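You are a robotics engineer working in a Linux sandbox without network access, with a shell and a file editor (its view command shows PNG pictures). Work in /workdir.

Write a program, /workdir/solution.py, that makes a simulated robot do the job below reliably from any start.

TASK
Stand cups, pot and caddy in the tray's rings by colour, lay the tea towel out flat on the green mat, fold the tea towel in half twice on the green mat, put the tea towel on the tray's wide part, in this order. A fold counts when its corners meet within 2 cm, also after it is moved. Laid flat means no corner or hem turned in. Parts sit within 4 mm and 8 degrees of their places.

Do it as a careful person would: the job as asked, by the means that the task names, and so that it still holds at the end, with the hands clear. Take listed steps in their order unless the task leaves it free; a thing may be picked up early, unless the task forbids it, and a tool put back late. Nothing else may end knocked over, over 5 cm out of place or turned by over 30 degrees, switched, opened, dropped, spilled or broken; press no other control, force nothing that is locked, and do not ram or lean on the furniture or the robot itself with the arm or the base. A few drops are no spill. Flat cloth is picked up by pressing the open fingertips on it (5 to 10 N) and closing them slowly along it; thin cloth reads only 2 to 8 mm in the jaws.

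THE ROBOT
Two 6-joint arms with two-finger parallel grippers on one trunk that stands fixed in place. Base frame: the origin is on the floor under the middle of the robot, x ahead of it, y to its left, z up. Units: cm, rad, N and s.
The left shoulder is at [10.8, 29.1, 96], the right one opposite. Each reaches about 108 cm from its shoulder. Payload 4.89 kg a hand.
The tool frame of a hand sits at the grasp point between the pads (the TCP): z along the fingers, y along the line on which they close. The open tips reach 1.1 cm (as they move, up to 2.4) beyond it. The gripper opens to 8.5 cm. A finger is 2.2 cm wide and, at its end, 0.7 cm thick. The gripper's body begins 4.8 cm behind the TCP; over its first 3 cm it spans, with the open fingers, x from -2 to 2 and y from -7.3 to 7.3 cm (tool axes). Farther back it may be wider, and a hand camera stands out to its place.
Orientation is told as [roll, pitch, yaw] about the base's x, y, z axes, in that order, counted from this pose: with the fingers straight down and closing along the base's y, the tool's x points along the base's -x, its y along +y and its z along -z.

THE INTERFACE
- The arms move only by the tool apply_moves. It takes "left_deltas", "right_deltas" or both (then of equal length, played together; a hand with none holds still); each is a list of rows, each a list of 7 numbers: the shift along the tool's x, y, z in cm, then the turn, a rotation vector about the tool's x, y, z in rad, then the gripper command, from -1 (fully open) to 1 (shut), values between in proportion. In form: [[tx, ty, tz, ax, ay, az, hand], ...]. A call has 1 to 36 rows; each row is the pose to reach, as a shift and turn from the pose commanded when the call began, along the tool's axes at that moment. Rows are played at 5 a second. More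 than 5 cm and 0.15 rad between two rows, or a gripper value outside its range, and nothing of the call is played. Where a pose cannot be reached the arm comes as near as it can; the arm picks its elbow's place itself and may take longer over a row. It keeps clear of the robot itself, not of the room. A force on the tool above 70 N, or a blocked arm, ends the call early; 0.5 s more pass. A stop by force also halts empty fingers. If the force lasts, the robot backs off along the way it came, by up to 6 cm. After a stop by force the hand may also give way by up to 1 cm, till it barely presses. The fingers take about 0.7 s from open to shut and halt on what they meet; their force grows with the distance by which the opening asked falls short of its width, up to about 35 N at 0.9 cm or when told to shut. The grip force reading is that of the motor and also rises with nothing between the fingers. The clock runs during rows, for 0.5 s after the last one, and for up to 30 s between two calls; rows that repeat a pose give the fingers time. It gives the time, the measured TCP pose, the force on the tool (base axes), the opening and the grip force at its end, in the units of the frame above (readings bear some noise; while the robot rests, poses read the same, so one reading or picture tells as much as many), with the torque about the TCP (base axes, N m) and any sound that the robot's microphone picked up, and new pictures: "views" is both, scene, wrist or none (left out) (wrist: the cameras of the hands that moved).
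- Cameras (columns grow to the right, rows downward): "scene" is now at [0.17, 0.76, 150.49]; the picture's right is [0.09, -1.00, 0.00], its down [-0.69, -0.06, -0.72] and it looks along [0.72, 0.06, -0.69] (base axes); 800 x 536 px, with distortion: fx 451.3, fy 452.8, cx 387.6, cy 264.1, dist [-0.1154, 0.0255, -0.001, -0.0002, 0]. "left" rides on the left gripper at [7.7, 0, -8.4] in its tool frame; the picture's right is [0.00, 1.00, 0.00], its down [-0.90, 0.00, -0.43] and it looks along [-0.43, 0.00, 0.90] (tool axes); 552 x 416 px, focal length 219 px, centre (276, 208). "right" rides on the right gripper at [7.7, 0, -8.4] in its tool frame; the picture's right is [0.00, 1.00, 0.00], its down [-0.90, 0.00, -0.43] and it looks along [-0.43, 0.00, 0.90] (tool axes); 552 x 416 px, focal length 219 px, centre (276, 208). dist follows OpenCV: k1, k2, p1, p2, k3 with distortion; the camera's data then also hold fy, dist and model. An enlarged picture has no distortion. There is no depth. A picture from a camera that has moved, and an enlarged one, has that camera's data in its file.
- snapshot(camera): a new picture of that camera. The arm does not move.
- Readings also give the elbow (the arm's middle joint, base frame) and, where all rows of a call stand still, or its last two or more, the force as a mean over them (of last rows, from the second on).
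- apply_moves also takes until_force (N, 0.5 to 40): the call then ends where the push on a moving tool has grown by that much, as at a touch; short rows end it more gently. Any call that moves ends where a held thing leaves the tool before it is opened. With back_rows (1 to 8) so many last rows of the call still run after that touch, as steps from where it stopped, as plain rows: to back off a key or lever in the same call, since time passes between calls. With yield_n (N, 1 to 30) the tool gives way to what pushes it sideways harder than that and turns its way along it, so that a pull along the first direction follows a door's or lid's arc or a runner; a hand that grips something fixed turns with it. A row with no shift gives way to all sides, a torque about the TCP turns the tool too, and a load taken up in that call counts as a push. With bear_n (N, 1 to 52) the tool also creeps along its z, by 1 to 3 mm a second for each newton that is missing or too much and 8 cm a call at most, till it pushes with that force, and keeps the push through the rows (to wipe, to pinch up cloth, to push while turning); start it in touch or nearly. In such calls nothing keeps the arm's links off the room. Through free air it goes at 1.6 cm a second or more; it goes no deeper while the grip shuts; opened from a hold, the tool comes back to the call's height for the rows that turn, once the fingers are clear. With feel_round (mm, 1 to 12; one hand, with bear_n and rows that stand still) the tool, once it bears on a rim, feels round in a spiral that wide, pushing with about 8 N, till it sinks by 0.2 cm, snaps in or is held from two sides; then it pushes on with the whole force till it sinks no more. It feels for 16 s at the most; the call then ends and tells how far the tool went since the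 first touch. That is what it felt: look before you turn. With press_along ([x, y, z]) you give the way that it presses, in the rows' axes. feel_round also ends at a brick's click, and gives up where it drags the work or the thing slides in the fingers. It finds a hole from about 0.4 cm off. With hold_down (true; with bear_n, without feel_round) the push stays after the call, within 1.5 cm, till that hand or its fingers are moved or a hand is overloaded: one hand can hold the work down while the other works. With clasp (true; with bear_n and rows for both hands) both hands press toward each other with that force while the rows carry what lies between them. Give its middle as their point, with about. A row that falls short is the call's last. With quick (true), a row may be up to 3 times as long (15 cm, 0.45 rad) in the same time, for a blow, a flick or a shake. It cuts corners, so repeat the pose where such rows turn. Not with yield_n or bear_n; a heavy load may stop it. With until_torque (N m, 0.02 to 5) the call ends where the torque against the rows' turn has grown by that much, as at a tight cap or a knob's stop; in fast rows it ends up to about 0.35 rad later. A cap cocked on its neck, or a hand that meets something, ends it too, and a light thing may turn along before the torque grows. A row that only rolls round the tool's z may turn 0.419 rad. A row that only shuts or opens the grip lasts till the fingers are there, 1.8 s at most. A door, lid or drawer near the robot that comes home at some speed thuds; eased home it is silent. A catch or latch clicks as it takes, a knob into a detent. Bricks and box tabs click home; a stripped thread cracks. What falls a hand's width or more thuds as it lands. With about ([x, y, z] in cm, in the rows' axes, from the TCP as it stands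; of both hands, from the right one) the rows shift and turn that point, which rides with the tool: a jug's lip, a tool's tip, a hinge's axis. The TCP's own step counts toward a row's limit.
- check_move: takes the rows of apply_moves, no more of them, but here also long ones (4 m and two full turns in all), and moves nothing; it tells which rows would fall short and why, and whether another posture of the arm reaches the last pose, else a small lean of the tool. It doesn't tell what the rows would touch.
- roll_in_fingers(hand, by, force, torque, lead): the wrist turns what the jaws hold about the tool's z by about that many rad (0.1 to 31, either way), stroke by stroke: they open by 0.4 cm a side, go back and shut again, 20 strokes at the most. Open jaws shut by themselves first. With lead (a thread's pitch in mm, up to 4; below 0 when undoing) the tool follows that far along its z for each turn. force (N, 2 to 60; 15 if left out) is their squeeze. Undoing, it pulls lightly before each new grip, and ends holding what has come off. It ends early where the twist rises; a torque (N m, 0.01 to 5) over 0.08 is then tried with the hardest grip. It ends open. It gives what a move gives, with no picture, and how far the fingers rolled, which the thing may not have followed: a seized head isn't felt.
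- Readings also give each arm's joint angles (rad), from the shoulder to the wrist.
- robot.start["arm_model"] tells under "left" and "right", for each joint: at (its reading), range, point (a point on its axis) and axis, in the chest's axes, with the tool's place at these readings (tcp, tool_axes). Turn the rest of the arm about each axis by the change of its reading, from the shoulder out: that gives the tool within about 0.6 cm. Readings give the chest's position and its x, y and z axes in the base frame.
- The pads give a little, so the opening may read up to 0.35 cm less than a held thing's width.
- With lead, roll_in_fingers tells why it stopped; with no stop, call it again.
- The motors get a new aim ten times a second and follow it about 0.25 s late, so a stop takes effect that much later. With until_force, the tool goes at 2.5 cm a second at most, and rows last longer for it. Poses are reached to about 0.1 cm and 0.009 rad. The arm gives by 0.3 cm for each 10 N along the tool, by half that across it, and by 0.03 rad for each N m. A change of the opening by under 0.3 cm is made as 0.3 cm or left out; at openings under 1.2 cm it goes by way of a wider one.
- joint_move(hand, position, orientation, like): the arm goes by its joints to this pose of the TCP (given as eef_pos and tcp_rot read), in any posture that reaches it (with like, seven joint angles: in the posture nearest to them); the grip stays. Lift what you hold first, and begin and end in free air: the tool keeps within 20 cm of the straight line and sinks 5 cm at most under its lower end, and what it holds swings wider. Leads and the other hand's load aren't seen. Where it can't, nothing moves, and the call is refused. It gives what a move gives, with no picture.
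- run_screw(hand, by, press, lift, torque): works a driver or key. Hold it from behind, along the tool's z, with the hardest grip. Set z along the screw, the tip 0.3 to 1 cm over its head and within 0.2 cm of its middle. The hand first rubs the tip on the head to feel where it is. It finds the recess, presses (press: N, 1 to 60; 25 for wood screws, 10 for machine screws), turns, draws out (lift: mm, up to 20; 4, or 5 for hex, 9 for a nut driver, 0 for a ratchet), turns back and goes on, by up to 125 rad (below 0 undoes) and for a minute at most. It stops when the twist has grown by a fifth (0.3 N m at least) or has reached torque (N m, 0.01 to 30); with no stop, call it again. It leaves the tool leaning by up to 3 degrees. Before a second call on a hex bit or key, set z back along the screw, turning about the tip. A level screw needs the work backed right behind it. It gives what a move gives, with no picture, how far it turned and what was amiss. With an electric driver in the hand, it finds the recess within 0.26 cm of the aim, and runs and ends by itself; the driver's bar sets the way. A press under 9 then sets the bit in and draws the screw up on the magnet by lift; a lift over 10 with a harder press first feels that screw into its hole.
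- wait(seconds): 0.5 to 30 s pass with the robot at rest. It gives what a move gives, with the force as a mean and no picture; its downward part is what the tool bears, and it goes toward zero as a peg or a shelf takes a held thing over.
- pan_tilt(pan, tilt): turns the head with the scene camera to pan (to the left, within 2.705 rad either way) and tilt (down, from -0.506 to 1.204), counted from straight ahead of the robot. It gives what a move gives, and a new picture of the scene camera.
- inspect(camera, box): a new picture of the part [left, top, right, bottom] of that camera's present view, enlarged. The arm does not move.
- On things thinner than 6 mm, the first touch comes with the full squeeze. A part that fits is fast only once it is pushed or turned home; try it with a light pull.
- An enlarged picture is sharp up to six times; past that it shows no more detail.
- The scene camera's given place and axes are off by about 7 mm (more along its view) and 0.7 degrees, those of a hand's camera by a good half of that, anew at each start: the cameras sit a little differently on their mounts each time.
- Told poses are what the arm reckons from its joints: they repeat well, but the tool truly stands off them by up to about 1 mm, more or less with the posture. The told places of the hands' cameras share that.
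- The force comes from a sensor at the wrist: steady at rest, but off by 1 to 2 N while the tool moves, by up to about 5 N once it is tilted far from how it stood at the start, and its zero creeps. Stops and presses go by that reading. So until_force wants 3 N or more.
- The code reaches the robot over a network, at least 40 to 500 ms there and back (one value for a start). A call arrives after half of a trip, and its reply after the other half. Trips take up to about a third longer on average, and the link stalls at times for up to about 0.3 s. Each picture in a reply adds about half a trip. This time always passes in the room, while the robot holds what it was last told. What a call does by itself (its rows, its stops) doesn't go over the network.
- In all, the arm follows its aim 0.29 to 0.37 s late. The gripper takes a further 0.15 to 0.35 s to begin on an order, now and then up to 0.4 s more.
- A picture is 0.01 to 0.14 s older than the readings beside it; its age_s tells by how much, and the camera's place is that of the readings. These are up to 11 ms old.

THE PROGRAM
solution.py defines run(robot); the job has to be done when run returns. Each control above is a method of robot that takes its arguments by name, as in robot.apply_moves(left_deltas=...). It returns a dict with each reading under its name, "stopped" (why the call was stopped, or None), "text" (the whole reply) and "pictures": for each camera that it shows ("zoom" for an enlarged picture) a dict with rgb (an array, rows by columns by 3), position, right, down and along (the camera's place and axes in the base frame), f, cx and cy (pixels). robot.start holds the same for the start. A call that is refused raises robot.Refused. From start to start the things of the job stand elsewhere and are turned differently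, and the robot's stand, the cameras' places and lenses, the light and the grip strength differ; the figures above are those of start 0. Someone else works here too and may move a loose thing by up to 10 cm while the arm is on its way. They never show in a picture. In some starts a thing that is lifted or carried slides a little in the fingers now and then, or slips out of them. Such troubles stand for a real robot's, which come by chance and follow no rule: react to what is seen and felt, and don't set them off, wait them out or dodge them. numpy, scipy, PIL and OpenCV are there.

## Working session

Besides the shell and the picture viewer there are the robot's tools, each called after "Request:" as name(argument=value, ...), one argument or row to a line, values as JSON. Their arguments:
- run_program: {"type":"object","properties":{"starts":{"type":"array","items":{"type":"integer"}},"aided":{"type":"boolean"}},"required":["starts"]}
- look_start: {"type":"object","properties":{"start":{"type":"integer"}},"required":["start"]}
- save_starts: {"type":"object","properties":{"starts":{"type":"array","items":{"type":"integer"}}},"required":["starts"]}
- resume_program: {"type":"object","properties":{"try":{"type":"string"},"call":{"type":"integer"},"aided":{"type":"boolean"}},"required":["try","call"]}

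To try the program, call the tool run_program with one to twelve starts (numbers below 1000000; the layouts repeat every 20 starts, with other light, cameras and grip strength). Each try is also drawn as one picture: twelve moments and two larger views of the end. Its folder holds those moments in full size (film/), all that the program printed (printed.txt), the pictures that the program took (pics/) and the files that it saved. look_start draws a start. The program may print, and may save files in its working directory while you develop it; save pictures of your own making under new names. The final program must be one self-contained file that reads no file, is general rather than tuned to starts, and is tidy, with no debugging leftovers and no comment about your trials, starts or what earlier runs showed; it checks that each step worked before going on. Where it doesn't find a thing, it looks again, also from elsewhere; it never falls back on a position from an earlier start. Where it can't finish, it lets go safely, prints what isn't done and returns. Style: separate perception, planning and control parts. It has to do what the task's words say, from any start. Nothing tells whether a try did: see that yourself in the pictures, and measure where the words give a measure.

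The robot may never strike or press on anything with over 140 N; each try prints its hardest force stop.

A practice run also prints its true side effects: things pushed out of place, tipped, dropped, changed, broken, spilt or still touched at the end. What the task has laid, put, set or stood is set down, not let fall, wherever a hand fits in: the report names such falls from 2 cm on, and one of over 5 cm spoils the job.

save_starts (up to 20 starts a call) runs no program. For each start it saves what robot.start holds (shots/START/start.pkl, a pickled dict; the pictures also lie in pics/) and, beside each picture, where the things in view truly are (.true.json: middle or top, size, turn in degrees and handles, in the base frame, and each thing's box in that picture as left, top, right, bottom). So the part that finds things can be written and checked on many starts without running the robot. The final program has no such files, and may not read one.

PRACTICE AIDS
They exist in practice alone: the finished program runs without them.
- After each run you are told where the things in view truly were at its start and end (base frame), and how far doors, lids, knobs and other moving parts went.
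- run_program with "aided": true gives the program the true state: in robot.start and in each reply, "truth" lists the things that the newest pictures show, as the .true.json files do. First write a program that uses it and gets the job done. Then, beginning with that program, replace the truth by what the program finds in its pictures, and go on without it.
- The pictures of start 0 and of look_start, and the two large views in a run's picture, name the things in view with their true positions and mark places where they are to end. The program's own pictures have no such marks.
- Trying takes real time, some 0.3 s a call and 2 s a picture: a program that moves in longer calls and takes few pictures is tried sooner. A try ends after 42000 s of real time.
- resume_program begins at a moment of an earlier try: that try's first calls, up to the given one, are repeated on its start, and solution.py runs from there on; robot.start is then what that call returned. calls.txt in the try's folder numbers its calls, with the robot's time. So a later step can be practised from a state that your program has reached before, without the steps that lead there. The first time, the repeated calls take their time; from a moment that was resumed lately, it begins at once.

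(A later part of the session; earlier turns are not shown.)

```bash
cd /workdir; cat src/40_reach.py src/42_grasps.py src/44_pinches.py src/46_tracks.py
```

```text
# ======================================================================================
# Planning: what the arms reach, and the hand's shape
# ======================================================================================

HANDS = ("left", "right")
CAMERA_PLACE = np.array([7.7, 0.0, -8.4])
CAMERA_AXES = np.array([[0.0, 1.0, 0.0], [-0.903, 0.0, -0.43], [-0.43, 0.0, 0.903]])
CAMERA_AIM = np.array([-0.243, 0.0, 0.97])
FINGER_HALF_WIDTH, FINGER_THICKNESS = 1.1, 0.75


class Trouble(Exception):
    """A step cannot go on as it was planned."""


class Arm:
    """Which poses one arm can take, from the robot's description of its joints."""

    def __init__(self, start, hand):
        model = start["arm_model"][hand]
        points, axes = np.array(model["point"], float), np.array(model["axis"], float)
        tcp, fingers = np.array(model["tcp"], float), np.array(model["tool_axes"][2], float)
        links = np.diff(points[[1, 3, 4]], axis=0)
        self.base = points[0] + start["chest position"]
        self.span = np.linalg.norm(np.cross(links, axes[1]), axis=1).sum()
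        self.wrist_length = abs((points[6] - points[5]) @ axes[5])
        self.hand_length = (tcp - points[5]) @ fingers
        self.side_offset = (tcp - self.hand_length * fingers - points[0]) @ axes[1]
        self.roll_limit = model["range"][6][1] - 0.15
        self.turns_yaw = np.array([axes[0, 2], 0, 0, 0, 0, 0, axes[6, 2]])

    def rough_yaw(self, joint_angles):
        """The hand's yaw with its whole turns, which the orientation alone doesn't tell."""
        return float(self.turns_yaw @ joint_angles)

    def outward(self, place):
        return unit(place[:2] - self.base[:2])

    def reaches(self, pose, spare=1.2):
        fingers = pose.axes[:, 2]
        wrist = pose.position - self.hand_length * fingers - self.base
        azimuth = angle_of(wrist) - math.asin(self.side_offset / max(math.hypot(*wrist[:2]), 20))
        hinge = at_height(left_of(heading(azimuth)), 0.0)
        forearm_end = wrist - self.wrist_length * unit(np.cross(fingers, hinge))
        stretch = np.linalg.norm(np.cross(forearm_end, hinge))
        return stretch < self.span - spare and abs(pose.yaw - azimuth) < self.roll_limit

    def placing(self, tool_point, place, yaw, lean=(0.0, 0.0)):
        """The pose that puts a tool point at a place, leaned outward as far as that takes."""
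        for extra in np.arange(0.0, 1.2, 0.04):
            pose = Pose.placing(tool_point, place, yaw, lean + extra * self.outward(place))
            if self.reaches(pose):
                return pose
        raise Trouble(f"{np.round(place)} is out of reach")

    def eased(self, pose):
        """The pose itself or, if it is a little too far, leaned outward about the fingertips."""
        if self.reaches(pose, 0.7):
            return pose
        return self.placing(SHUT_TIP, pose.place_of(SHUT_TIP), pose.yaw, pose.lean)

    def viewpoint(self, target, standoff, yaw=0.0, tilt=0.0):
        """A pose from which the hand's camera has the target in view, clear of the fingers."""
        return self.placing(CAMERA_PLACE + standoff * CAMERA_AIM, target, yaw, tilt * heading(yaw))


def tip_reach(opening):
    """How far the fingertips stand out beyond the TCP."""
    return math.sqrt(5.7 ** 2 - (opening / 2 - 0.5) ** 2) - 3.3


SHUT_TIP = tip_reach(0.0) * UP


def hand_shape(opening):
    """The hand as balls in tool axes: their centres and radii."""
    tip, inner = tip_reach(opening), opening / 2
    balls = [(x, side * (inner + y), tip - back, 0.0) for side in (-1, 1)
             for x in (-FINGER_HALF_WIDTH, 0.0, FINGER_HALF_WIDTH)
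             for y in (0.0, FINGER_THICKNESS) for back in (0.0, 1.2, 2.4, 3.6)]
    balls += [(x, side * (inner + y), tip - back, 0.7) for side in (-1, 1) for x in (-0.7, 0.7)
              for y, back in ((1.0, 4.4), (1.8, 5.4), (2.4, 6.8))]
    balls += [(0.0, y, -6.8, 2.0) for y in np.linspace(-inner - 1, inner + 1, 5)]
    balls += [(0.0, 0.0, z, 4.2) for z in (-11.0, -15.0, -19.0)] + [(0.0, 0.0, -24.0, 6.0)]
    balls += [(CAMERA_PLACE[0], y, CAMERA_PLACE[2] - 1.0, 2.8) for y in (-1.0, 1.0)]
    balls = np.array(balls)
    return balls[:, :3], balls[:, 3]


def path_rows(paths, pace):
    """Poses for each row along the hands' paths, evenly spaced and gentle at both ends."""
    rows = {hand: [] for hand in paths}
    legs = len(next(iter(paths.values()))) - 1
    for leg in range(legs):
        ends = {hand: path[leg:leg + 2] for hand, path in paths.items()}
        count = math.ceil(max(max(distance(a.position, b.position) / pace, a.turn_to(b) / 0.14)
                              for a, b in ends.values()) + 1e-6)
        marks = list(np.arange(1.0, count + 1))
        if count > 1:
            marks = [0.4] * (leg == 0) + marks[:-1] + [count - 0.4] * (leg == legs - 1) + marks[-1:]
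        for hand, (a, b) in ends.items():
            rows[hand] += [a.toward(b, mark / count) for mark in marks]
    return rows


# ======================================================================================
# Planning: how to hold a round thing on its way to a ring
# ======================================================================================

PAD_POINT = np.array([0.0, 0.0, 0.9])
CARRY_HEIGHT = 7.2
PICK_GAP, RELEASE_GAP, SQUEEZE = 1.6, 0.6, 0.7


@dataclass
class Grasp:
    """Jaws round an upright thing, leaned about their closing line so that it stays upright."""
    yaw: float
    lean: float
    lift: float = 0.0

    @property
    def foot_in_hand(self):
        """Where the thing's foot is meant to be, in tool axes."""
        sine, cosine = math.sin(self.lean), math.cos(self.lean)
        height = 1.95 + self.lift + cosine + FINGER_HALF_WIDTH * abs(sine)
        return PAD_POINT + height * np.array([sine, 0.0, cosine])

    def holding(self, tool_point, place):
        return Pose.placing(tool_point, place, self.yaw, self.lean * heading(self.yaw))

    def pose(self, foot):
        return self.holding(self.foot_in_hand, foot)


class Obstacles:
    """What stands on the table: the tray, upright things and the heaped towel."""

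    def __init__(self, tray, things, towel_spots):
        self.tray = tray
        self.posts = np.array([[*thing.foot[:2], thing.kind.radius, thing.foot[2] + thing.kind.height]
                               for thing in things]).reshape(-1, 4)
        self.soft_posts = np.array([[*spot, 1.5, tray.table_z + 5.0]
                                    for spot in towel_spots]).reshape(-1, 4)

    @staticmethod
    def room(aside, above):
        return np.hypot(np.maximum(aside, 0), np.maximum(above, 0)) + np.minimum(
            np.maximum(aside, above), 0)

    def room_to_posts(self, posts, centres, radii):
        aside = np.linalg.norm(centres[:, None, :2] - posts[:, :2], axis=2) - posts[:, 2]
        room = self.room(aside, centres[:, 2:] - posts[:, 3]) - radii[:, None]
        return room.min(initial=math.inf)

    def leave_room_for(self, pinch):
        """Whether a hand that pinches cloth is clear of the things and of the tray's walls."""
        centres, radii = hand_shape(pinch.opening)
        room = max(-self.tray.footprint.margin(pinch.spot), self.tray.wide_part.margin(pinch.spot))
        return (room > pinch.opening / 2 + 1.3
                and self.room_to_posts(self.posts, pinch.pose.place_of(centres), radii) > 0.5)

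    def crowding(self, pose, shape):
        """A cost for how near the hand comes to anything; infinite where it would touch."""
        centres, radii = pose.place_of(shape[0]), shape[1]
        heights = centres[:, 2] - self.tray.table_z
        to_tray = self.room(-self.tray.footprint.margin(centres), heights - Tray.HEIGHT)
        to_things = self.room_to_posts(self.posts, centres, radii)
        to_flats = (np.minimum(to_tray, heights) - radii).min()
        if min(to_things, to_flats) < 0.25:
            return math.inf
        return (0.5 / min(to_things, 1.8) + 0.1 / min(to_flats, 0.6)
                + 0.15 * max(0.0, -self.room_to_posts(self.soft_posts, centres, radii)))


def plan_carry(arm, thing, goal, obstacles):
    """The cheapest way to bring a thing to a goal: cost, grasp at its place, grasp at the goal."""
    def options(foot, gap, lean, lift):
        shape = hand_shape(2 * thing.kind.radius + gap)
        rise = (obstacles.tray.table_z + CARRY_HEIGHT - foot[2]) * UP
        for yaw in np.arange(-3.2, 3.2, 0.16):
            grasp = Grasp(yaw, lean, lift)
            pose = grasp.pose(foot)
            if arm.reaches(pose.shifted(rise), 1.5) and arm.reaches(pose, 1.5):
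                cost = obstacles.crowding(pose, shape) + 0.04 * abs(yaw)
                if cost < math.inf:
                    yield cost, grasp

    best = (math.inf, None, None)
    for lean, lift in sorted(itertools.product(np.arange(-0.9, 0.91, 0.1), (0.0, 0.6)),
                             key=lambda pair: abs(pair[0])):
        extra = 1.2 * lean ** 2 + 0.5 * lift
        if extra < best[0]:
            ends = itertools.product(options(thing.foot, PICK_GAP, lean, lift),
                                     options(goal, RELEASE_GAP, lean, lift))
            plans = [(extra + a + b + 0.06 * abs(pick.yaw - place.yaw), pick, place)
                     for (a, pick), (b, place) in ends]
            best = min(plans + [best], key=lambda plan: plan[0])
    return best


def ring_order(arm, tray):
    """The rings along their row from the far end on, so that the hand needn't reach over any."""
    far_first = distance(tray.seat(0), arm.base) > distance(tray.seat(3), arm.base)
    return (0, 1, 2, 3) if far_first else (3, 2, 1, 0)


# ======================================================================================
# Planning: where to pinch the towel
# ======================================================================================

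AHEAD, LEFTWARD = np.array([1.0, 0.0]), np.array([0.0, 1.0])
SIDE = {"left": 1, "right": -1}
TRAIL = {hand: unit([0.35, side]) for hand, side in SIDE.items()}  # from a hand to the tail it lays
PINCH_OPENINGS = {1: 3.5, 2: 6.75, 4: 6.75}  # by layers: only a high ridge takes the lower ones along


@dataclass
class Pinch:
    """Open fingertips set down at a spot; the ridge that they raise has the hand's yaw."""
    arm: Arm
    spot: np.ndarray
    ridge: np.ndarray
    opening: float
    pose: Pose

    def at(self, xy, z, turned=0.0, lean=(0.0, 0.0)):
        """The pose that has the shut fingertips at another place."""
        return self.arm.placing(SHUT_TIP, at_height(xy, z), self.pose.yaw + turned, np.array(lean))


def turn_between(first, second):
    return wrap(angle_of(second) - angle_of(first))


def plan_pinch(arm, spot, ridge, z, opening, later_ridge=None):
    """The handiest way to set both fingertips down astride a ridge, or None; and its cost.

    The hand leans only about its closing line. With a later ridge, it may face either way,
    and has room to be turned to that.
    """
    half_turns = (0,) if later_ridge is None else (0, -1, 1, -2, 2)
    turned = 0.0 if later_ridge is None else turn_between(ridge, later_ridge)
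    best = (None, math.inf)
    for half_turn, lean in itertools.product(half_turns, np.arange(-0.7, 0.71, 0.05)):
        yaw = angle_of(ridge) + half_turn * math.pi
        cost = 2 * lean ** 2 + 0.3 * (half_turn % 2) + 0.03 * abs(yaw)
        if cost < best[1] and abs(yaw + turned) < arm.roll_limit - 0.7:
            tips = at_height(spot, z + FINGER_HALF_WIDTH * abs(math.sin(lean)))
            pose = Pose.placing(tip_reach(opening) * UP, tips, yaw, lean * heading(yaw))
            if arm.reaches(pose) and arm.reaches(pose.shifted(4.0 * UP)):
                best = (Pinch(arm, spot, ridge, opening, pose), cost)
    return best


def spot_near(towel, tip, ridge, opening, spare):
    """The place next to a tip at which both fingertips come down well within the cloth."""
    spots = tip.place + square_of_shifts(7.0, 0.2)[:, :2]
    spots = np.vstack([spots[towel.top.lookup(towel.depth, spots) > 0], tip.place])
    pads = np.array([a * FINGER_HALF_WIDTH * ridge + b * opening / 2 * left_of(ridge)
                     for a in (-1, 1) for b in (-1, 1)])
    depths = towel.top.lookup(towel.depth, spots[:, None] + pads).min(axis=1)
    return spots[np.argmin(np.linalg.norm(spots - tip.place, axis=1)
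                           + 4.0 * spare * np.maximum(spare - depths, 0))]


class Misses:
    """Where the towel was tried in vain; there the next pinch goes further in, and wider."""

    def __init__(self):
        self.places = []

    def count(self, place):
        return sum(distance(place, other) < 6.0 for other in self.places)


def plan_tip_pinch(arm, towel, tip, ridge, z, misses, later_ridge):
    """A pinch at a tip, and its cost. If the arm can't reach it otherwise, it is set askew."""
    count = min(misses.count(tip.place), 3)
    opening = PINCH_OPENINGS[1] + 0.7 * count
    for skew in (0.0, 0.3, -0.3, 0.6, -0.6):
        skewed = heading(angle_of(ridge) + skew)
        spot = spot_near(towel, tip, skewed, opening, 0.75 + 0.4 * count)
        pinch, cost = plan_pinch(arm, spot, skewed, z, opening, later_ridge)
        if pinch:
            return pinch, cost + abs(skew)
    return None, math.inf


def plan_spread(arms, towel, z, misses, shunned_way):
    """Pinches at the two tips that are likeliest to be the ends of a long hem, or None; and the
    way in which to lay the towel out, which is such that the hem leads and doesn't fold back."""
    best = (0.0, None, None)
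    for pair in itertools.permutations(towel.tips(), 2):
        span, line = distance(pair[0].place, pair[1].place), unit(pair[0].place - pair[1].place)
        may_be_hem = span < TOWEL_LENGTH + 2
        if span < TOWEL_WIDTH + 1 or line[1] < 0.3 or (towel.is_open and not may_be_hem):
            continue
        corners = [tip for hand, tip in zip(HANDS, pair) if -SIDE[hand] * tip.along @ line > 0.92]
        as_hem = (may_be_hem * (1 + 2 * sum(tip.likeness for tip in corners))
                  * towel.striped_share(pair[0].place, pair[1].place) ** 2)
        merit = (math.prod((0.4 + tip.likeness) * 0.6 ** misses.count(tip.place) for tip in pair)
                 * (0.5 + as_hem) * min(span / TOWEL_LENGTH, 1.05) ** 4)
        pinches = {}
        for hand, tip in zip(HANDS, pair):
            pinches[hand], cost = plan_tip_pinch(arms[hand], towel, tip, -SIDE[hand] * line, z,
                                                 misses, -SIDE[hand] * LEFTWARD)
            merit *= math.exp(-0.5 * cost)
        body_is_near = sum(tip.likeness * tip.across @ left_of(line) for tip in corners) > 0.5
        way = AHEAD if body_is_near else -AHEAD
        merit *= 0.3 if way @ shunned_way > 0.5 else 1.0
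        if merit > best[0]:
            best = (merit, pinches, way)
    return best[1:]


def plan_lift(arms, towel, z, misses):
    """A hand and its pinch at the tip that is likeliest to be a corner, or None."""
    best = (0.0, None)
    for tip, hand in itertools.product(towel.tips(), HANDS):
        pinch, cost = plan_tip_pinch(arms[hand], towel, tip, unit(tip.along + tip.across), z,
                                     misses, TRAIL[hand])
        merit = ((0.3 + tip.likeness) * distance(tip.place, towel.outline.mean(axis=0))
                 * 0.5 ** misses.count(tip.place) * math.exp(-cost))
        if merit > best[0]:
            best = (merit, (hand, pinch))
    return best[1]


def plan_fetch(arm, spots, obstacles, misses):
    """A pinch on a heap that is known by its stripes: at its left end, else where there is room."""
    heap = Rectangle.around(spots)
    end, outward = stripes_end(spots, heap.along * np.sign(heap.along[1]))
    places = [end - inset * outward for inset in (2.6, 4.0)]
    places += sorted(spots[::max(len(spots) // 40, 1)], key=lambda spot: distance(spot, end))
    for spot in places[min(misses.count(end), 1):]:
        opening = PINCH_OPENINGS[1] + 1.2 * min(misses.count(spot), 3)
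        z = obstacles.tray.ground_at(spot)
        pinch, _ = plan_pinch(arm, spot, -outward, z, opening, TRAIL["left"])
        if pinch and misses.count(spot) < 4 and obstacles.leave_room_for(pinch):
            return pinch
    return None


def plan_stroke(arm, spot, shift, z):
    """First and last pose of a hand that presses on the towel at a spot and shifts it."""
    ends = at_height([spot, spot + shift], 0.0)
    farther = max(ends, key=lambda end: distance(end[:2], arm.base[:2]))
    pinch, _ = plan_pinch(arm, farther[:2], AHEAD, z, PINCH_OPENINGS[1])
    if pinch is None:
        raise Trouble("the towel's far side is out of reach")
    return [pinch.pose.shifted(end - farther) for end in ends]


def plan_slide(arms, towel, way, goal_x, least, z):
    """Strokes that slide the towel's leading corners the given way, to goal_x but at least so far."""
    inside = towel.top.grid[towel.depth > 2.7]
    spots = {hand: inside[np.argmax(inside @ (way + SIDE[hand] * LEFTWARD))] for hand in HANDS}
    if spots["left"][1] - spots["right"][1] < 20:
        raise Trouble("the towel offers no two corners to slide it by")
    wanted = np.array([(goal_x - spot[0]) * way[0] - 2.7 for spot in spots.values()])
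    shifts = np.clip(wanted.mean(), least, 12.0) + np.clip(wanted - wanted.mean(), -2.0, 2.0)
    return {hand: plan_stroke(arms[hand], spots[hand], shift * way, z)
            for hand, shift in zip(HANDS, shifts)}


def plan_squaring(arms, outline, z):
    """Strokes that draw the ends of a skewed towel's shorter diagonal apart."""
    ends = outline.diagonals[0]
    way = unit(ends[0] - ends[1])
    return {hand: plan_stroke(arms[hand], end - SIDE[hand] * 5.0 * way,
                              SIDE[hand] * (outline.skew / 4 + 0.3) * way, z)
            for hand, end in zip(HANDS, ends)}


def plan_crease(arms, ends, z, layers):
    """Pinches near the ends of a crease that is to be; the first end is the left hand's."""
    way, pinches = unit(ends[0] - ends[1]), {}
    for hand, end in zip(HANDS, ends):
        ridge = -SIDE[hand] * way if abs(way[1]) > 0.7 else way * np.sign(way[0])
        spot = end - SIDE[hand] * (1.6 + 0.2 * layers) * way
        pinches[hand], _ = plan_pinch(arms[hand], spot, ridge, z, PINCH_OPENINGS[layers])
    if not all(pinches.values()):
        raise Trouble("the towel's middle line is out of reach")
    return pinches


def second_crease(towel):
    """The ends of the line on which a half-folded towel is to be creased, the left one first;
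    and how far the lower layer lies beyond the upper one at the open end."""
    half = towel.quadrangle
    across = unit(half.point(1, 0) - half.point(-1, 0))
    first, second = (towel.middle_line_near(half.point(0, aside), across) for aside in (0.55, -0.75))
    way = unit(first - second)
    ends = [first + (half.point(0, aside) - first) @ way * way for aside in (1, -1)]
    return ends, 2 * (half.point(0, -1) - ends[1]) @ across


# ======================================================================================
# Planning: the paths that lay, fold and drag the towel
# ======================================================================================

@dataclass
class Hold:
    """Two pinches that are carried as one. A bearing is that from the right one to the left."""
    pinches: dict

    def __post_init__(self):
        left, right = (self.pinches[hand].spot for hand in HANDS)
        self.middle, self.bearing = (left + right) / 2, angle_of(left - right)
        self.span = distance(left, right)

    def paths(self, stations):
        """Each hand's poses at stations of middle, z, bearing and, if given, lean."""
        return {hand: [pinch.at(middle + SIDE[hand] * self.span / 2 * heading(bearing), z,
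                                wrap(bearing - self.bearing), *lean)
                       for middle, z, bearing, *lean in stations]
                for hand, pinch in self.pinches.items()}

    def lifting(self, middle, bearing, table_z, height):
        """Stations that lift the cloth clear and then bring it over another place."""
        return [(self.middle + gone * (middle - self.middle), table_z + risen * height,
                 self.bearing + gone * wrap(bearing - self.bearing))
                for gone, risen in ((0.0, 0.3), (0.1, 0.8), (0.5, 1.0), (1.0, 1.0))]


def laying_track(hang, travel, last_height, glide=9.0):
    """(Distance gone, height) of a hand that lays hanging cloth out behind itself.

    The tail starts well clear and glides onto the table at a shallow angle, so that it isn't
    turned under. At the end the cloth is dragged a little, which smooths it.
    """
    return [(0.0, hang + 2.8), (glide, hang - 0.3 * glide + 1.1),
            (min(0.85 * hang + 0.67 * glide, travel - 4.0), 0.2 * hang + 1.0),
            (travel - 2.0, last_height + 1.0), (travel, last_height)]


def rounded(corners):
    """A smooth path along a polygon."""
    points = np.array(corners, float)
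    for _ in range(3):
        cuts = np.minimum(0.25, 6.0 / np.linalg.norm(np.diff(points, axis=0), axis=1))[:, None]
        steps = np.diff(points, axis=0) * cuts
        inner = np.stack([points[:-1] + steps, points[1:] - steps], axis=1).reshape(-1, 2)
        points = np.vstack([points[:1], inner[1:-1], points[-1:]])
    return points


def trailing_headings(path, first, length=4.0):
    """The headings along a path of something that is towed and starts with the first."""
    headings = [first]
    for step in np.diff(path, axis=0):
        askew = wrap(angle_of(step) - headings[-1])
        headings.append(headings[-1] + askew * (1 - math.exp(-np.linalg.norm(step) / length)))
    return headings


def way_into(tray):
    """The direction in which to enter the wide part, over one of its short sides."""
    along = tray.wide_part.along
    return along * np.sign(along @ (AHEAD + LEFTWARD))


def towing_track(tray, start, first_heading, lead):
    """(Place, z, heading) of a hand that tows the folded towel low over the table and the rim.

    It ends as far beyond the wide part's middle as the hand leads the towel's middle. Hanging
    freely, the layers would shift against each other.
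    """
    way, middle = way_into(tray), tray.wide_part.centre
    run_up = middle - (Tray.HALF + 11.0) * way
    swing = 2.0 * unit(run_up - start) @ left_of(way) * left_of(way)  # the tail cuts the corner
    corners = rounded([start, run_up + swing, middle + lead * way])
    gone = np.r_[0, np.cumsum(np.linalg.norm(np.diff(corners, axis=0), axis=1))]
    stations = np.linspace(0, gone[-1], int(gone[-1] / 2.2) + 2)
    path = np.stack([np.interp(stations, gone, axis) for axis in corners.T], axis=1)
    past_rim = stations - (gone[-1] - lead - Tray.HALF)
    heights = np.interp(past_rim, (-14.0, -5.0, 3.0, Tray.HALF + lead), (3.0, 6.3, 6.3, 1.7))
    return list(zip(path, tray.table_z + heights, trailing_headings(path, first_heading)))
```

```bash
cd /workdir; cat src/24_outlines.py src/26_things.py src/30_towel.py
```

```text
# ======================================================================================
# Perception: matching the outlines of known shapes to a picture's edges
# ======================================================================================

class Edges:
    """The colour edges of a view, blurred to about `grain` cm at the distance of `near`."""

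    def __init__(self, view, near, grain):
        self.view = view
        self.pixels_per_cm = view.focal[0] / distance(view.position, near)
        blur = max(0.8, grain * self.pixels_per_cm)
        smooth = cv2.GaussianBlur(np.log(view.rgb + 25.0), (0, 0), max(0.8, blur / 2))
        dx, dy = (cv2.Sobel(smooth, cv2.CV_32F, *order) for order in ((1, 0), (0, 1)))
        tensor = np.dstack([(dx * dx + dy * dy).sum(axis=2), (dx * dx - dy * dy).sum(axis=2),
                            2 * (dx * dy).sum(axis=2)])
        self.tensor = cv2.GaussianBlur(tensor, (0, 0), blur / 2)
        noise = 1.5 * np.median(self.tensor[..., 0]) + 1e-4
        self.direction = np.float32(self.tensor[..., 1:] / (self.tensor[..., :1] + noise))

    def normals(self, points, tangents):
        step = self.view.project(points + 0.05 * tangents)[0] - self.view.project(points)[0]
        step /= np.maximum(np.linalg.norm(step, axis=-1, keepdims=True), 1e-9)
        return np.stack([-step[..., 1], step[..., 0]], axis=-1)

    @staticmethod
    def doubled(normals):
        x, y = normals[..., 0], normals[..., 1]
        return np.stack([x * x - y * y, 2 * x * y], axis=-1)

    def agreement(self, points, tangents, shifts):
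        """For each shift of an outline: summed edge agreement, and how many points are seen."""
        wanted = self.doubled(self.normals(points, tangents))
        found, seen = self.view.sample(self.direction, points + shifts[:, None])
        return ((found * wanted).sum(axis=-1) * seen).sum(axis=-1), seen.sum(axis=-1)

    def nearest(self, points, tangents, reach):
        """The strongest edge within reach across each outline point: pixel, normal, weight."""
        pixels, seen = self.view.project(points)
        normals = self.normals(points, tangents)
        offsets = np.linspace(-1, 1, 25) * max(reach * self.pixels_per_cm, 1.5)
        lines = np.float32(pixels[:, None] + offsets[:, None] * normals[:, None])
        wanted = self.doubled(normals)[:, None]
        across = (cv2.remap(self.tensor, lines, None, cv2.INTER_CUBIC)[..., 1:] * wanted).sum(-1)
        aligned = (cv2.remap(self.direction, lines, None, cv2.INTER_LINEAR) * wanted).sum(-1)
        peaks = (across >= np.roll(across, 1, axis=1)) & (across >= np.roll(across, -1, axis=1))
        peaks[:, [0, -1]] = False
        merit = peaks * np.maximum(across, 0) ** 0.25 * (1.2 - (offsets / offsets[-1]) ** 2)
        rows, best = np.arange(len(points)), np.argmax(merit, axis=1)
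        weights = np.maximum(aligned[rows, best], 0) * peaks[rows, best] * seen
        return lines[rows, best], normals, weights


def best_agreement(edge_maps, outline_in, shifts):
    """Mean agreement (-1 to 1) of an outline over several views, for each shift."""
    total, count = np.zeros(len(shifts)), np.zeros(len(shifts))
    for edges in edge_maps:
        points, tangents = outline_in(edges.view)
        if len(points):
            agreement, seen = edges.agreement(points, tangents, shifts)
            total += agreement / len(points)
            count += seen / len(points)
    return total / np.maximum(count, 0.6 * len(edge_maps))


def fit_outline(edge_maps, outline_in, moved, pose, reaches):
    """Refines a pose. outline_in(view, pose) gives the outline's points and tangents there,
    and moved(points, pose, change) the same points after a small change of the pose."""
    pose = np.array(pose, float)
    for reach in reaches:
        matches = []
        for edges in edge_maps:
            points, tangents = outline_in(edges.view, pose)
            if len(points):
                matches.append((edges, points, *edges.nearest(points, tangents, reach)))

        def misfits(change):
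            parts = [weights / edges.pixels_per_cm * (normals * (
                edges.view.project(moved(points, pose, change))[0] - pixels)).sum(axis=1)
                for edges, points, pixels, normals, weights in matches]
            return np.concatenate(parts + [0.02 * change])

        pose = pose + optimize.least_squares(misfits, np.zeros(len(pose)), loss="cauchy",
                                             f_scale=reach / 4).x
    return pose


def circle(centre, radius, count):
    """Points and tangents of a level circle."""
    angles = np.arange(count) * 2 * math.pi / count
    outward = at_height(np.stack([np.cos(angles), np.sin(angles)], axis=1), 0.0)
    return centre + radius * outward, np.cross(UP, outward)


def silhouette(view, foot, profile, count):
    """Points and tangents along the outer outline of a convex, upright, round body."""
    cloud = np.concatenate([circle(foot + z * UP, radius, 48)[0] for z, radius in profile])
    local = (cloud - view.position) @ view.axes
    if local[:, 2].min() < 1:
        return np.zeros((0, 3)), np.zeros((0, 3))
    flat = np.float32(1000 * local[:, :2] / local[:, 2:])
    order = cv2.convexHull(flat, returnPoints=False)[:, 0]
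    order = np.append(order, order[0])
    travelled = np.r_[0, np.cumsum(np.linalg.norm(np.diff(flat[order], axis=0), axis=1))]
    stations = (np.arange(count) + 0.5) * travelled[-1] / count
    piece = np.searchsorted(travelled, stations) - 1
    share = (stations - travelled[piece]) / np.diff(travelled)[piece]
    steps = np.diff(cloud[order], axis=0)[piece]
    return (cloud[order[piece]] + share[:, None] * steps,
            steps / np.linalg.norm(steps, axis=1, keepdims=True))


def joined(outlines):
    return tuple(np.concatenate(part) for part in zip(*outlines))


def square_of_shifts(reach, step):
    line = np.arange(-reach, reach + step / 2, step)
    return at_height(np.array(list(itertools.product(line, line))), 0.0)


# ======================================================================================
# Perception: cups, pot, caddy and tray
# ======================================================================================

@dataclass(frozen=True)
class Kind:
    """A round thing: its body's profile and the level circles seen on it, as (height, radius)."""
    name: str
    count: int
    has_colour: object
    profile: tuple
    circles: tuple
    height: float

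    @property
    def radius(self):
        return max(radius for _, radius in self.profile)

    def outline(self, view, foot):
        return joined([silhouette(view, foot, self.profile, 40)]
                      + [circle(foot + z * UP, radius, round(8 * radius) + 4)
                         for z, radius in self.circles])


CUP = Kind("cup", 2, is_green, ((0, 2.05), (0.6, 2.22), (2, 2.65), (3.5, 2.76), (5.13, 2.8)),
           ((5.13, 2.8), (5.13, 2.48)), 5.2)
POT = Kind("pot", 1, is_white, ((0, 2.33), (0.8, 2.55), (1.7, 2.68), (2.6, 2.72), (4.24, 2.62)),
           ((4.24, 2.62), (5.45, 0.61)), 5.7)
CADDY = Kind("caddy", 1, is_red, ((0, 2.33), (4.9, 2.45), (5.68, 2.45)), ((5.68, 2.45),), 5.7)
KINDS = (CUP, POT, CADDY)


@dataclass(eq=False)
class Thing:
    kind: Kind
    foot: np.ndarray
    score: float = 0.0


@dataclass
class Tray:
    """The tray; `yaw` points from its rings to its wide part."""
    centre: np.ndarray
    yaw: float
    table_z: float

    HALF, WALL, HEIGHT, FLOOR = 14.2, 0.6, 1.95, 0.6
    RING_ROW, RING_PITCH, RING_HEIGHT, RING_RADII = 10.16, 6.8, 1.32, (2.51, 2.96)
    DIVIDER = (6.17, 6.67)

    @property
    def floor_z(self):
        return self.table_z + self.FLOOR

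    @property
    def footprint(self):
        return Rectangle(self.centre, heading(self.yaw), 2 * self.HALF, 2 * self.HALF)

    @property
    def wide_part(self):
        inner, divider = self.HALF - self.WALL, self.DIVIDER[0]
        return Rectangle(self.centre + (inner - divider) / 2 * heading(self.yaw),
                         left_of(heading(self.yaw)), 2 * inner, inner + divider)

    def seat(self, ring):
        """The middle of a ring's floor."""
        ahead = heading(self.yaw)
        return at_height(self.centre - self.RING_ROW * ahead
                         + (ring - 1.5) * self.RING_PITCH * left_of(ahead), self.floor_z)

    def ground_at(self, xy):
        return self.floor_z if self.footprint.margin(xy) > 0 else self.table_z

    def outline(self, fine=True):
        """The top edges of rings and walls, or only their middle lines."""
        def edges_of(pair):
            return pair if fine else [np.mean(pair)]

        ahead = at_height(heading(self.yaw), 0.0)
        aside = np.cross(UP, ahead)
        top = at_height(self.centre, self.table_z + self.HEIGHT)
        parts = [circle(self.seat(ring) + (self.RING_HEIGHT - self.FLOOR) * UP, radius, 24)
                 for ring in range(4) for radius in edges_of(self.RING_RADII)]
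        walls = [(sign * offset * out, run) for out, run in ((ahead, aside), (aside, ahead))
                 for sign in (-1, 1) for offset in edges_of((self.HALF - self.WALL, self.HALF))]
        walls += [(-offset * ahead, aside) for offset in edges_of(self.DIVIDER)]
        stations = np.linspace(-12, 12, 14)[:, None]
        parts += [(top + middle + stations * run, np.tile(run, (14, 1))) for middle, run in walls]
        return joined(parts)


def hidden_by(view, points, things):
    """Which points lie behind any of the things, as a camera sees them."""
    hidden = np.zeros(len(points), bool)
    for thing in things:
        for z in np.arange(0.0, thing.kind.height + 0.6, 1.0) + thing.foot[2]:
            share = (z - points[:, 2]) / (view.position[2] - points[:, 2])
            crossing = points[:, :2] + share[:, None] * (view.position[:2] - points[:, :2])
            near = np.linalg.norm(crossing - thing.foot[:2], axis=1) < thing.kind.radius + 0.3
            hidden |= near & (share > 0)
    return hidden


def refine_tray(views, tray, things=(), reach=0.8):
    """The tray's exact pose near a guess, and how well it fits (0 to 1)."""
    def posed(pose):
        return Tray(pose[:2], pose[2] / 10, tray.table_z)

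    def outline_in(view, pose):
        points, tangents = posed(pose).outline()
        shown = ~hidden_by(view, points, things) & view.project(points)[1]
        return points[shown], tangents[shown]

    def moved(points, pose, change):
        pivot = at_height(pose[:2], 0.0)
        return (points - pivot) @ turn(change[2] / 10 * UP).T + pivot + at_height(change, 0.0)

    def best_near(edge_maps, pose, span, step):
        shifts, options = square_of_shifts(span, step), []
        for twist in np.arange(-span, span + step / 2, step):
            scores = best_agreement(edge_maps, lambda view: outline_in(view, pose + twist * UP),
                                    shifts)
            options.append((scores.max(), pose + shifts[np.argmax(scores)] + twist * UP))
        return max(options, key=lambda option: option[0])

    edge_maps = [Edges(view, at_height(tray.centre, tray.table_z), 0.05) for view in views]
    pose = best_near(edge_maps, np.r_[tray.centre, 10 * tray.yaw], reach, 0.1)[1]
    pose = fit_outline(edge_maps, outline_in, moved, pose, (0.18, 0.12))
    return posed(pose), best_near(edge_maps, pose, 0.0, 1.0)[0]


def find_tray(views, low, high, z):
    """The tray within a region, or None."""
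    tops = [TopView(view, low, high, z + 1.2, 0.5) for view in views]
    wood = np.mean([np.float32(is_wood(top.rgb) & top.seen) for top in tops], axis=0)
    inside, around = disc(27), disc(42) - np.pad(disc(36), 6)
    density = (cv2.filter2D(wood, -1, inside / inside.sum(), borderType=cv2.BORDER_CONSTANT)
               - cv2.filter2D(wood, -1, around / around.sum(), borderType=cv2.BORDER_CONSTANT) / 2)
    centre = tops[0].place(np.unravel_index(np.argmax(density), density.shape))
    edge_maps = [Edges(view, at_height(centre, z), 0.4) for view in views]
    shifts, options = square_of_shifts(4.0, 0.5), []
    for yaw in np.radians(np.arange(0, 360, 3)):
        outline = Tray(centre, yaw, z).outline(fine=False)
        scores = best_agreement(edge_maps, lambda view: outline, shifts)
        options.append((scores.max(), Tray(centre + shifts[np.argmax(scores), :2], yaw, z)))
    tray, fit = refine_tray(views, max(options, key=lambda option: option[0])[1])
    return tray if fit > 0.35 else None


def ring_kinds(views, tray):
    """The kind of thing whose colour each ring's floor has; None if they don't make the set."""
    votes = np.zeros((4, len(KINDS)))
    for view, ring in itertools.product(views, range(4)):
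        colours, seen = view.sample(view.rgb, tray.seat(ring) + square_of_shifts(1.0, 0.5))
        votes[ring] += [(kind.has_colour(colours) & seen).sum() for kind in KINDS]
    kinds = [KINDS[index] for index in np.argmax(votes, axis=1)]
    return kinds if all(kinds.count(kind) == kind.count for kind in KINDS) else None


def colour_share(views, kind, feet):
    """How much of the flank has the kind's colour, if such a thing stood at each foot."""
    matching, shown = np.zeros(len(feet)), np.zeros(len(feet))
    for view in views:
        facing = at_height(view.position - feet, 0.0)
        facing /= np.linalg.norm(facing, axis=1, keepdims=True)
        aside = np.cross(UP, facing)
        spots = np.array([feet + 1.6 * facing + step * aside + z * UP
                          for step in (-1.2, 0.0, 1.2) for z in (2.0, 3.3)])
        colours, seen = view.sample(view.rgb, spots)
        matching += (kind.has_colour(colours) & seen).sum(axis=0)
        shown += seen.sum(axis=0)
    return matching / np.maximum(shown, 6)


def refine_thing(views, thing, reach, plane=np.eye(3)[:2]):
    """A thing's exact place near a guess, with how well it fits (0 to 1).

    It is looked for along the two directions of plane: over the table, unless told otherwise.
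    """
    kind, shifts = thing.kind, square_of_shifts(reach, 0.1)[:, :2] @ plane
    edge_maps = [Edges(view, thing.foot, 0.06) for view in views]
    scores = best_agreement(edge_maps, lambda view: kind.outline(view, thing.foot), shifts)
    foot = fit_outline(edge_maps, kind.outline,
                       lambda points, _, change: points + plane @ change @ plane,
                       thing.foot + shifts[np.argmax(scores)], (0.2, 0.12))
    score = best_agreement(edge_maps, lambda view: kind.outline(view, foot), np.zeros((1, 3)))
    return Thing(kind, foot, float(score[0]))


def search_kind(views, kind, low, high, tray):
    """Places in a region where a thing of this kind seems to stand, the likeliest first."""
    block = 4.8
    edge_maps = [Edges(view, at_height((low + high) / 2, tray.table_z), 0.22) for view in views]
    shifts, candidates = square_of_shifts(block / 2, 0.3), []
    for xy in itertools.product(*(np.arange(a + block / 2, b, block) for a, b in zip(low, high))):
        middle = at_height(xy, tray.ground_at(xy))
        likely = shifts[colour_share(views, kind, middle + shifts) > 0.45]
        if len(likely):
            scores = best_agreement(edge_maps, lambda view: kind.outline(view, middle), likely)
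            candidates.append(Thing(kind, middle + likely[np.argmax(scores)], scores.max()))
    found = []
    for rough in apart(candidates)[:kind.count + 3]:
        foot = at_height(rough.foot, tray.ground_at(rough.foot))
        found.append(refine_thing(views, Thing(kind, foot), 0.5))
    return [thing for thing in apart(found) if thing.score > 0.44]


def apart(things):
    """The things by falling score, without those that overlap a better one."""
    kept = []
    for thing in sorted(things, key=lambda thing: -thing.score):
        if all(distance(thing.foot[:2], other.foot[:2]) > 4.5 for other in kept):
            kept.append(thing)
    return kept


def find_things(views, low, high, tray):
    """The cups, pot and caddy that stand in a region; some may be missing."""
    found = apart(thing for kind in KINDS for thing in search_kind(views, kind, low, high, tray))
    return [thing for kind in KINDS
            for thing in [other for other in found if other.kind is kind][:kind.count]]


# ======================================================================================
# Perception: the towel
# ======================================================================================

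TOWEL_LENGTH, TOWEL_WIDTH = 43.3, 29.4
TOWEL_AREA = TOWEL_LENGTH * TOWEL_WIDTH
STRIPE_PITCH, STRIPE_WIDTH = 4.92, 1.03


def thin_blue(rgb, seen, cell):
    """Which cells of a top view are blue and too narrow for anything but a stripe."""
    blue = is_blue(rgb) & seen
    return blue & ~opened(blue, 2.0 / cell)


def stripe_spots(view, low, high, z, spacing=2.0):
    """Places at height z in a region where the towel's blue stripes are seen."""
    top = TopView(view, low, high, z, 0.25)
    stripes = thin_blue(top.rgb, top.seen, top.cell)
    spots = top.grid[stripes & heaviest_patch(closed(stripes, 12), stripes)]
    return spacing * np.unique(np.rint(spots / spacing), axis=0)


def stripes_end(spots, outward):
    """Where the stripes of a heap end on one side, and the way that they run there."""
    near_end = spots[spots @ outward > (spots @ outward).max() - 5.0]
    gaps = (near_end[:, None] - near_end).reshape(-1, 2)
    gaps = gaps[np.linalg.norm(gaps, axis=1) < 3.0]
    way = np.linalg.eigh(gaps.T @ gaps + 0.1 * len(gaps) * np.outer(outward, outward))[1][:, 1]
    way = way * np.sign(way @ outward)
    last = near_end[near_end @ way > (near_end @ way).max() - 3.0] @ left_of(way)
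    return (near_end @ way).max() * way + (last.min() + last.max()) / 2 * left_of(way), way


@dataclass(eq=False)
class Tip:
    """A point of the towel's outline that juts out, with the directions of its two edges.

    likeness (0 to 1) tells how much it looks like one of the towel's own corners; then
    `along` follows the long hem.
    """
    place: np.ndarray
    along: np.ndarray
    across: np.ndarray
    likeness: float


class TowelView:
    """The towel's outline and stripes, as one view shows them on a plain, level ground."""

    CELL = 0.15

    def __init__(self, view, ground, z, has_ground_colour):
        corners = ground.corners(2.0)
        self.top = top = TopView(view, corners.min(axis=0), corners.max(axis=0), z + 0.15, self.CELL)
        rgb = cv2.GaussianBlur(top.rgb, (0, 0), 0.8)
        within = (ground.margin(top.grid) > 0.35) & top.seen
        self.stripes = thin_blue(rgb, within, self.CELL)
        self.bare = has_ground_colour(rgb) & within
        if self.bare.any():
            tints = np.stack(chroma(rgb), axis=-1)
            usual = np.median(tints[self.bare], axis=0)
            self.bare &= tints @ usual > usual @ usual / 2
        cloth = heaviest_patch(opened(within & ~self.bare, 2), self.stripes)
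        self.outline = self.trace_outline(cloth) if (cloth & self.stripes).any() else np.zeros((0, 2))
        cloth = np.zeros(cloth.shape, np.uint8)
        if len(self.outline):
            self.outline = self.sharpened(self.outline, view, z + 0.15)
            cv2.fillPoly(cloth, [np.int32(np.rint((self.outline - top.low) / self.CELL))[:, ::-1]], 1)
        self.area = cloth.sum() * self.CELL ** 2
        self.is_open = self.area > 0.75 * TOWEL_AREA
        self.depth = (ndimage.distance_transform_edt(cloth)
                      - ndimage.distance_transform_edt(1 - cloth)) * self.CELL

    def trace_outline(self, cloth, step=0.2):
        """Evenly spaced points round the cloth, counterclockwise."""
        contours = cv2.findContours(np.uint8(cloth), cv2.RETR_EXTERNAL, cv2.CHAIN_APPROX_NONE)[0]
        points = self.top.place(max(contours, key=len)[::-1, 0, ::-1])
        points = ndimage.gaussian_filter1d(points, 1.0, axis=0, mode="wrap")
        if cv2.contourArea(np.float32(points), oriented=True) < 0:
            points = points[::-1]
        travelled = np.r_[0, np.cumsum(np.linalg.norm(np.diff(points, axis=0), axis=1))]
        stations = np.arange(0, travelled[-1], step)
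        return np.stack([np.interp(stations, travelled, axis) for axis in points.T], axis=1)

    @staticmethod
    def sharpened(outline, view, z):
        """The outline, moved sideways to where the picture changes most steeply."""
        tangents = ndimage.gaussian_filter1d(outline, 2.0, axis=0, order=1, mode="wrap")
        normals = tangents[:, ::-1] * (1, -1) / (np.linalg.norm(tangents, axis=1)[:, None] + 1e-9)
        offsets = np.arange(-0.9, 0.61, 0.05)
        colours = view.sample(view.rgb, at_height(
            outline[:, None] + offsets[:, None] * normals[:, None], z))[0]
        steepness = np.linalg.norm(ndimage.gaussian_filter1d(colours, 1.5, axis=1, order=1), axis=2)
        shifts = offsets[np.argmax(steepness * (np.abs(offsets + 0.1) < 0.45), axis=1)]
        return outline + ndimage.median_filter(shifts, 7, mode="wrap")[:, None] * normals

    def quadrangle(self):
        return Quadrangle.fitting(self.outline)

    def middle_line_near(self, spot, across):
        """The point of the top layer's lengthwise middle line next to a spot, told by the stripes."""
        depths = np.arange(0.05, TOWEL_WIDTH, 0.1)
        pattern = (depths % STRIPE_PITCH < STRIPE_WIDTH) - STRIPE_WIDTH / STRIPE_PITCH
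        band = spot + np.arange(-1.5, 1.51, 0.15)[:, None, None, None] * left_of(across)
        shifts, options = np.arange(-2.0, 2.01, 0.05), []
        for from_blue_hem in (1, -1):
            offsets = shifts[:, None] + from_blue_hem * (depths - TOWEL_WIDTH / 2)
            blue = self.top.lookup(self.stripes, band + offsets[..., None] * across).mean(axis=0)
            fits = ndimage.gaussian_filter1d(blue @ pattern, 4.0)
            options.append((fits.max(), shifts[np.argmax(fits)]))
        return spot + max(options)[1] * across

    def stripe_normals(self):
        """The direction across each stripe as a complex number of twice its angle; else zero."""
        dx, dy = np.gradient(ndimage.gaussian_filter(np.float32(self.stripes), 2.0))
        doubled = ndimage.gaussian_filter((dx + 1j * dy) ** 2, 4.0)
        return self.stripes * doubled / (np.abs(doubled) + 1e-9)

    def striped_share(self, start, end):
        """The share of a line beside which stripes run along it, as they do by an open long hem."""
        across = left_of(unit(end - start))
        normals = self.top.lookup(self.stripe_normals, np.linspace(start, end, 24)[2:-2, None]
                                  + np.arange(-5.5, 5.6, 0.3)[:, None] * across)
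        return ((normals / complex(*across) ** 2).real > 0.8).any(axis=1).mean()

    def tips(self):
        """The outline's jutting points."""
        ahead, behind = (np.roll(self.outline, shift, axis=0) - self.outline for shift in (-10, 10))
        angles = (np.arctan2(*behind.T[::-1]) - np.arctan2(*ahead.T[::-1])) % (2 * math.pi)
        sharpest = (angles == ndimage.minimum_filter1d(angles, 15, mode="wrap")) & (angles < 2.35)
        return [self.tip_at(index) for index in np.flatnonzero(sharpest)]

    def tip_at(self, index):
        """The tip at a point of the outline, read as the kind of corner that it resembles most."""
        sides = [self.outline.take(index + way * np.arange(3, 19), axis=0, mode="wrap")
                 for way in (1, -1)]
        lines = [(side.mean(axis=0), unit(side[8:].mean(axis=0) - side[:8].mean(axis=0)))
                 for side in sides]
        (a, first), (b, second) = lines
        crossing = a + first * np.linalg.lstsq(np.c_[first, -second], b - a, rcond=None)[0][0]
        place = crossing if distance(crossing, self.outline[index]) < 0.8 else self.outline[index]
        bend = max(np.abs((side - middle) @ left_of(way)).max()
                   for side, (middle, way) in zip(sides, lines))
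        squareness = math.exp(-(first @ second / 0.45) ** 2 - (bend / 0.5) ** 2)
        squareness *= self.top.lookup(self.bare, place - 0.7 * unit(first + second))
        return max((Tip(place, along, across, squareness * self.match(place, along, across, blue_hem))
                    for along, across in ((first, second), (second, first))
                    for blue_hem in (True, False)), key=lambda tip: tip.likeness)

    def match(self, corner, along, across, blue_hem):
        """How well (0 to 1) the stripes next to a point are those at a corner of the towel."""
        def blue_at(depths):
            runs = np.linspace(0.6, 3.6, 11)[:, None, None]
            return self.top.lookup(self.stripes, corner + runs * along + depths[:, None] * across)

        white_width = TOWEL_WIDTH % STRIPE_PITCH - STRIPE_WIDTH
        stripe = (0.0 if blue_hem else white_width) + STRIPE_WIDTH * np.array([0.15, 0.5, 0.85])
        gap = (STRIPE_WIDTH if blue_hem else 0.0) + np.linspace(0.5, white_width - 0.7, 6)
        return float(blue_at(stripe).any(axis=1).mean() * (1 - blue_at(gap).mean()) ** 4)
```

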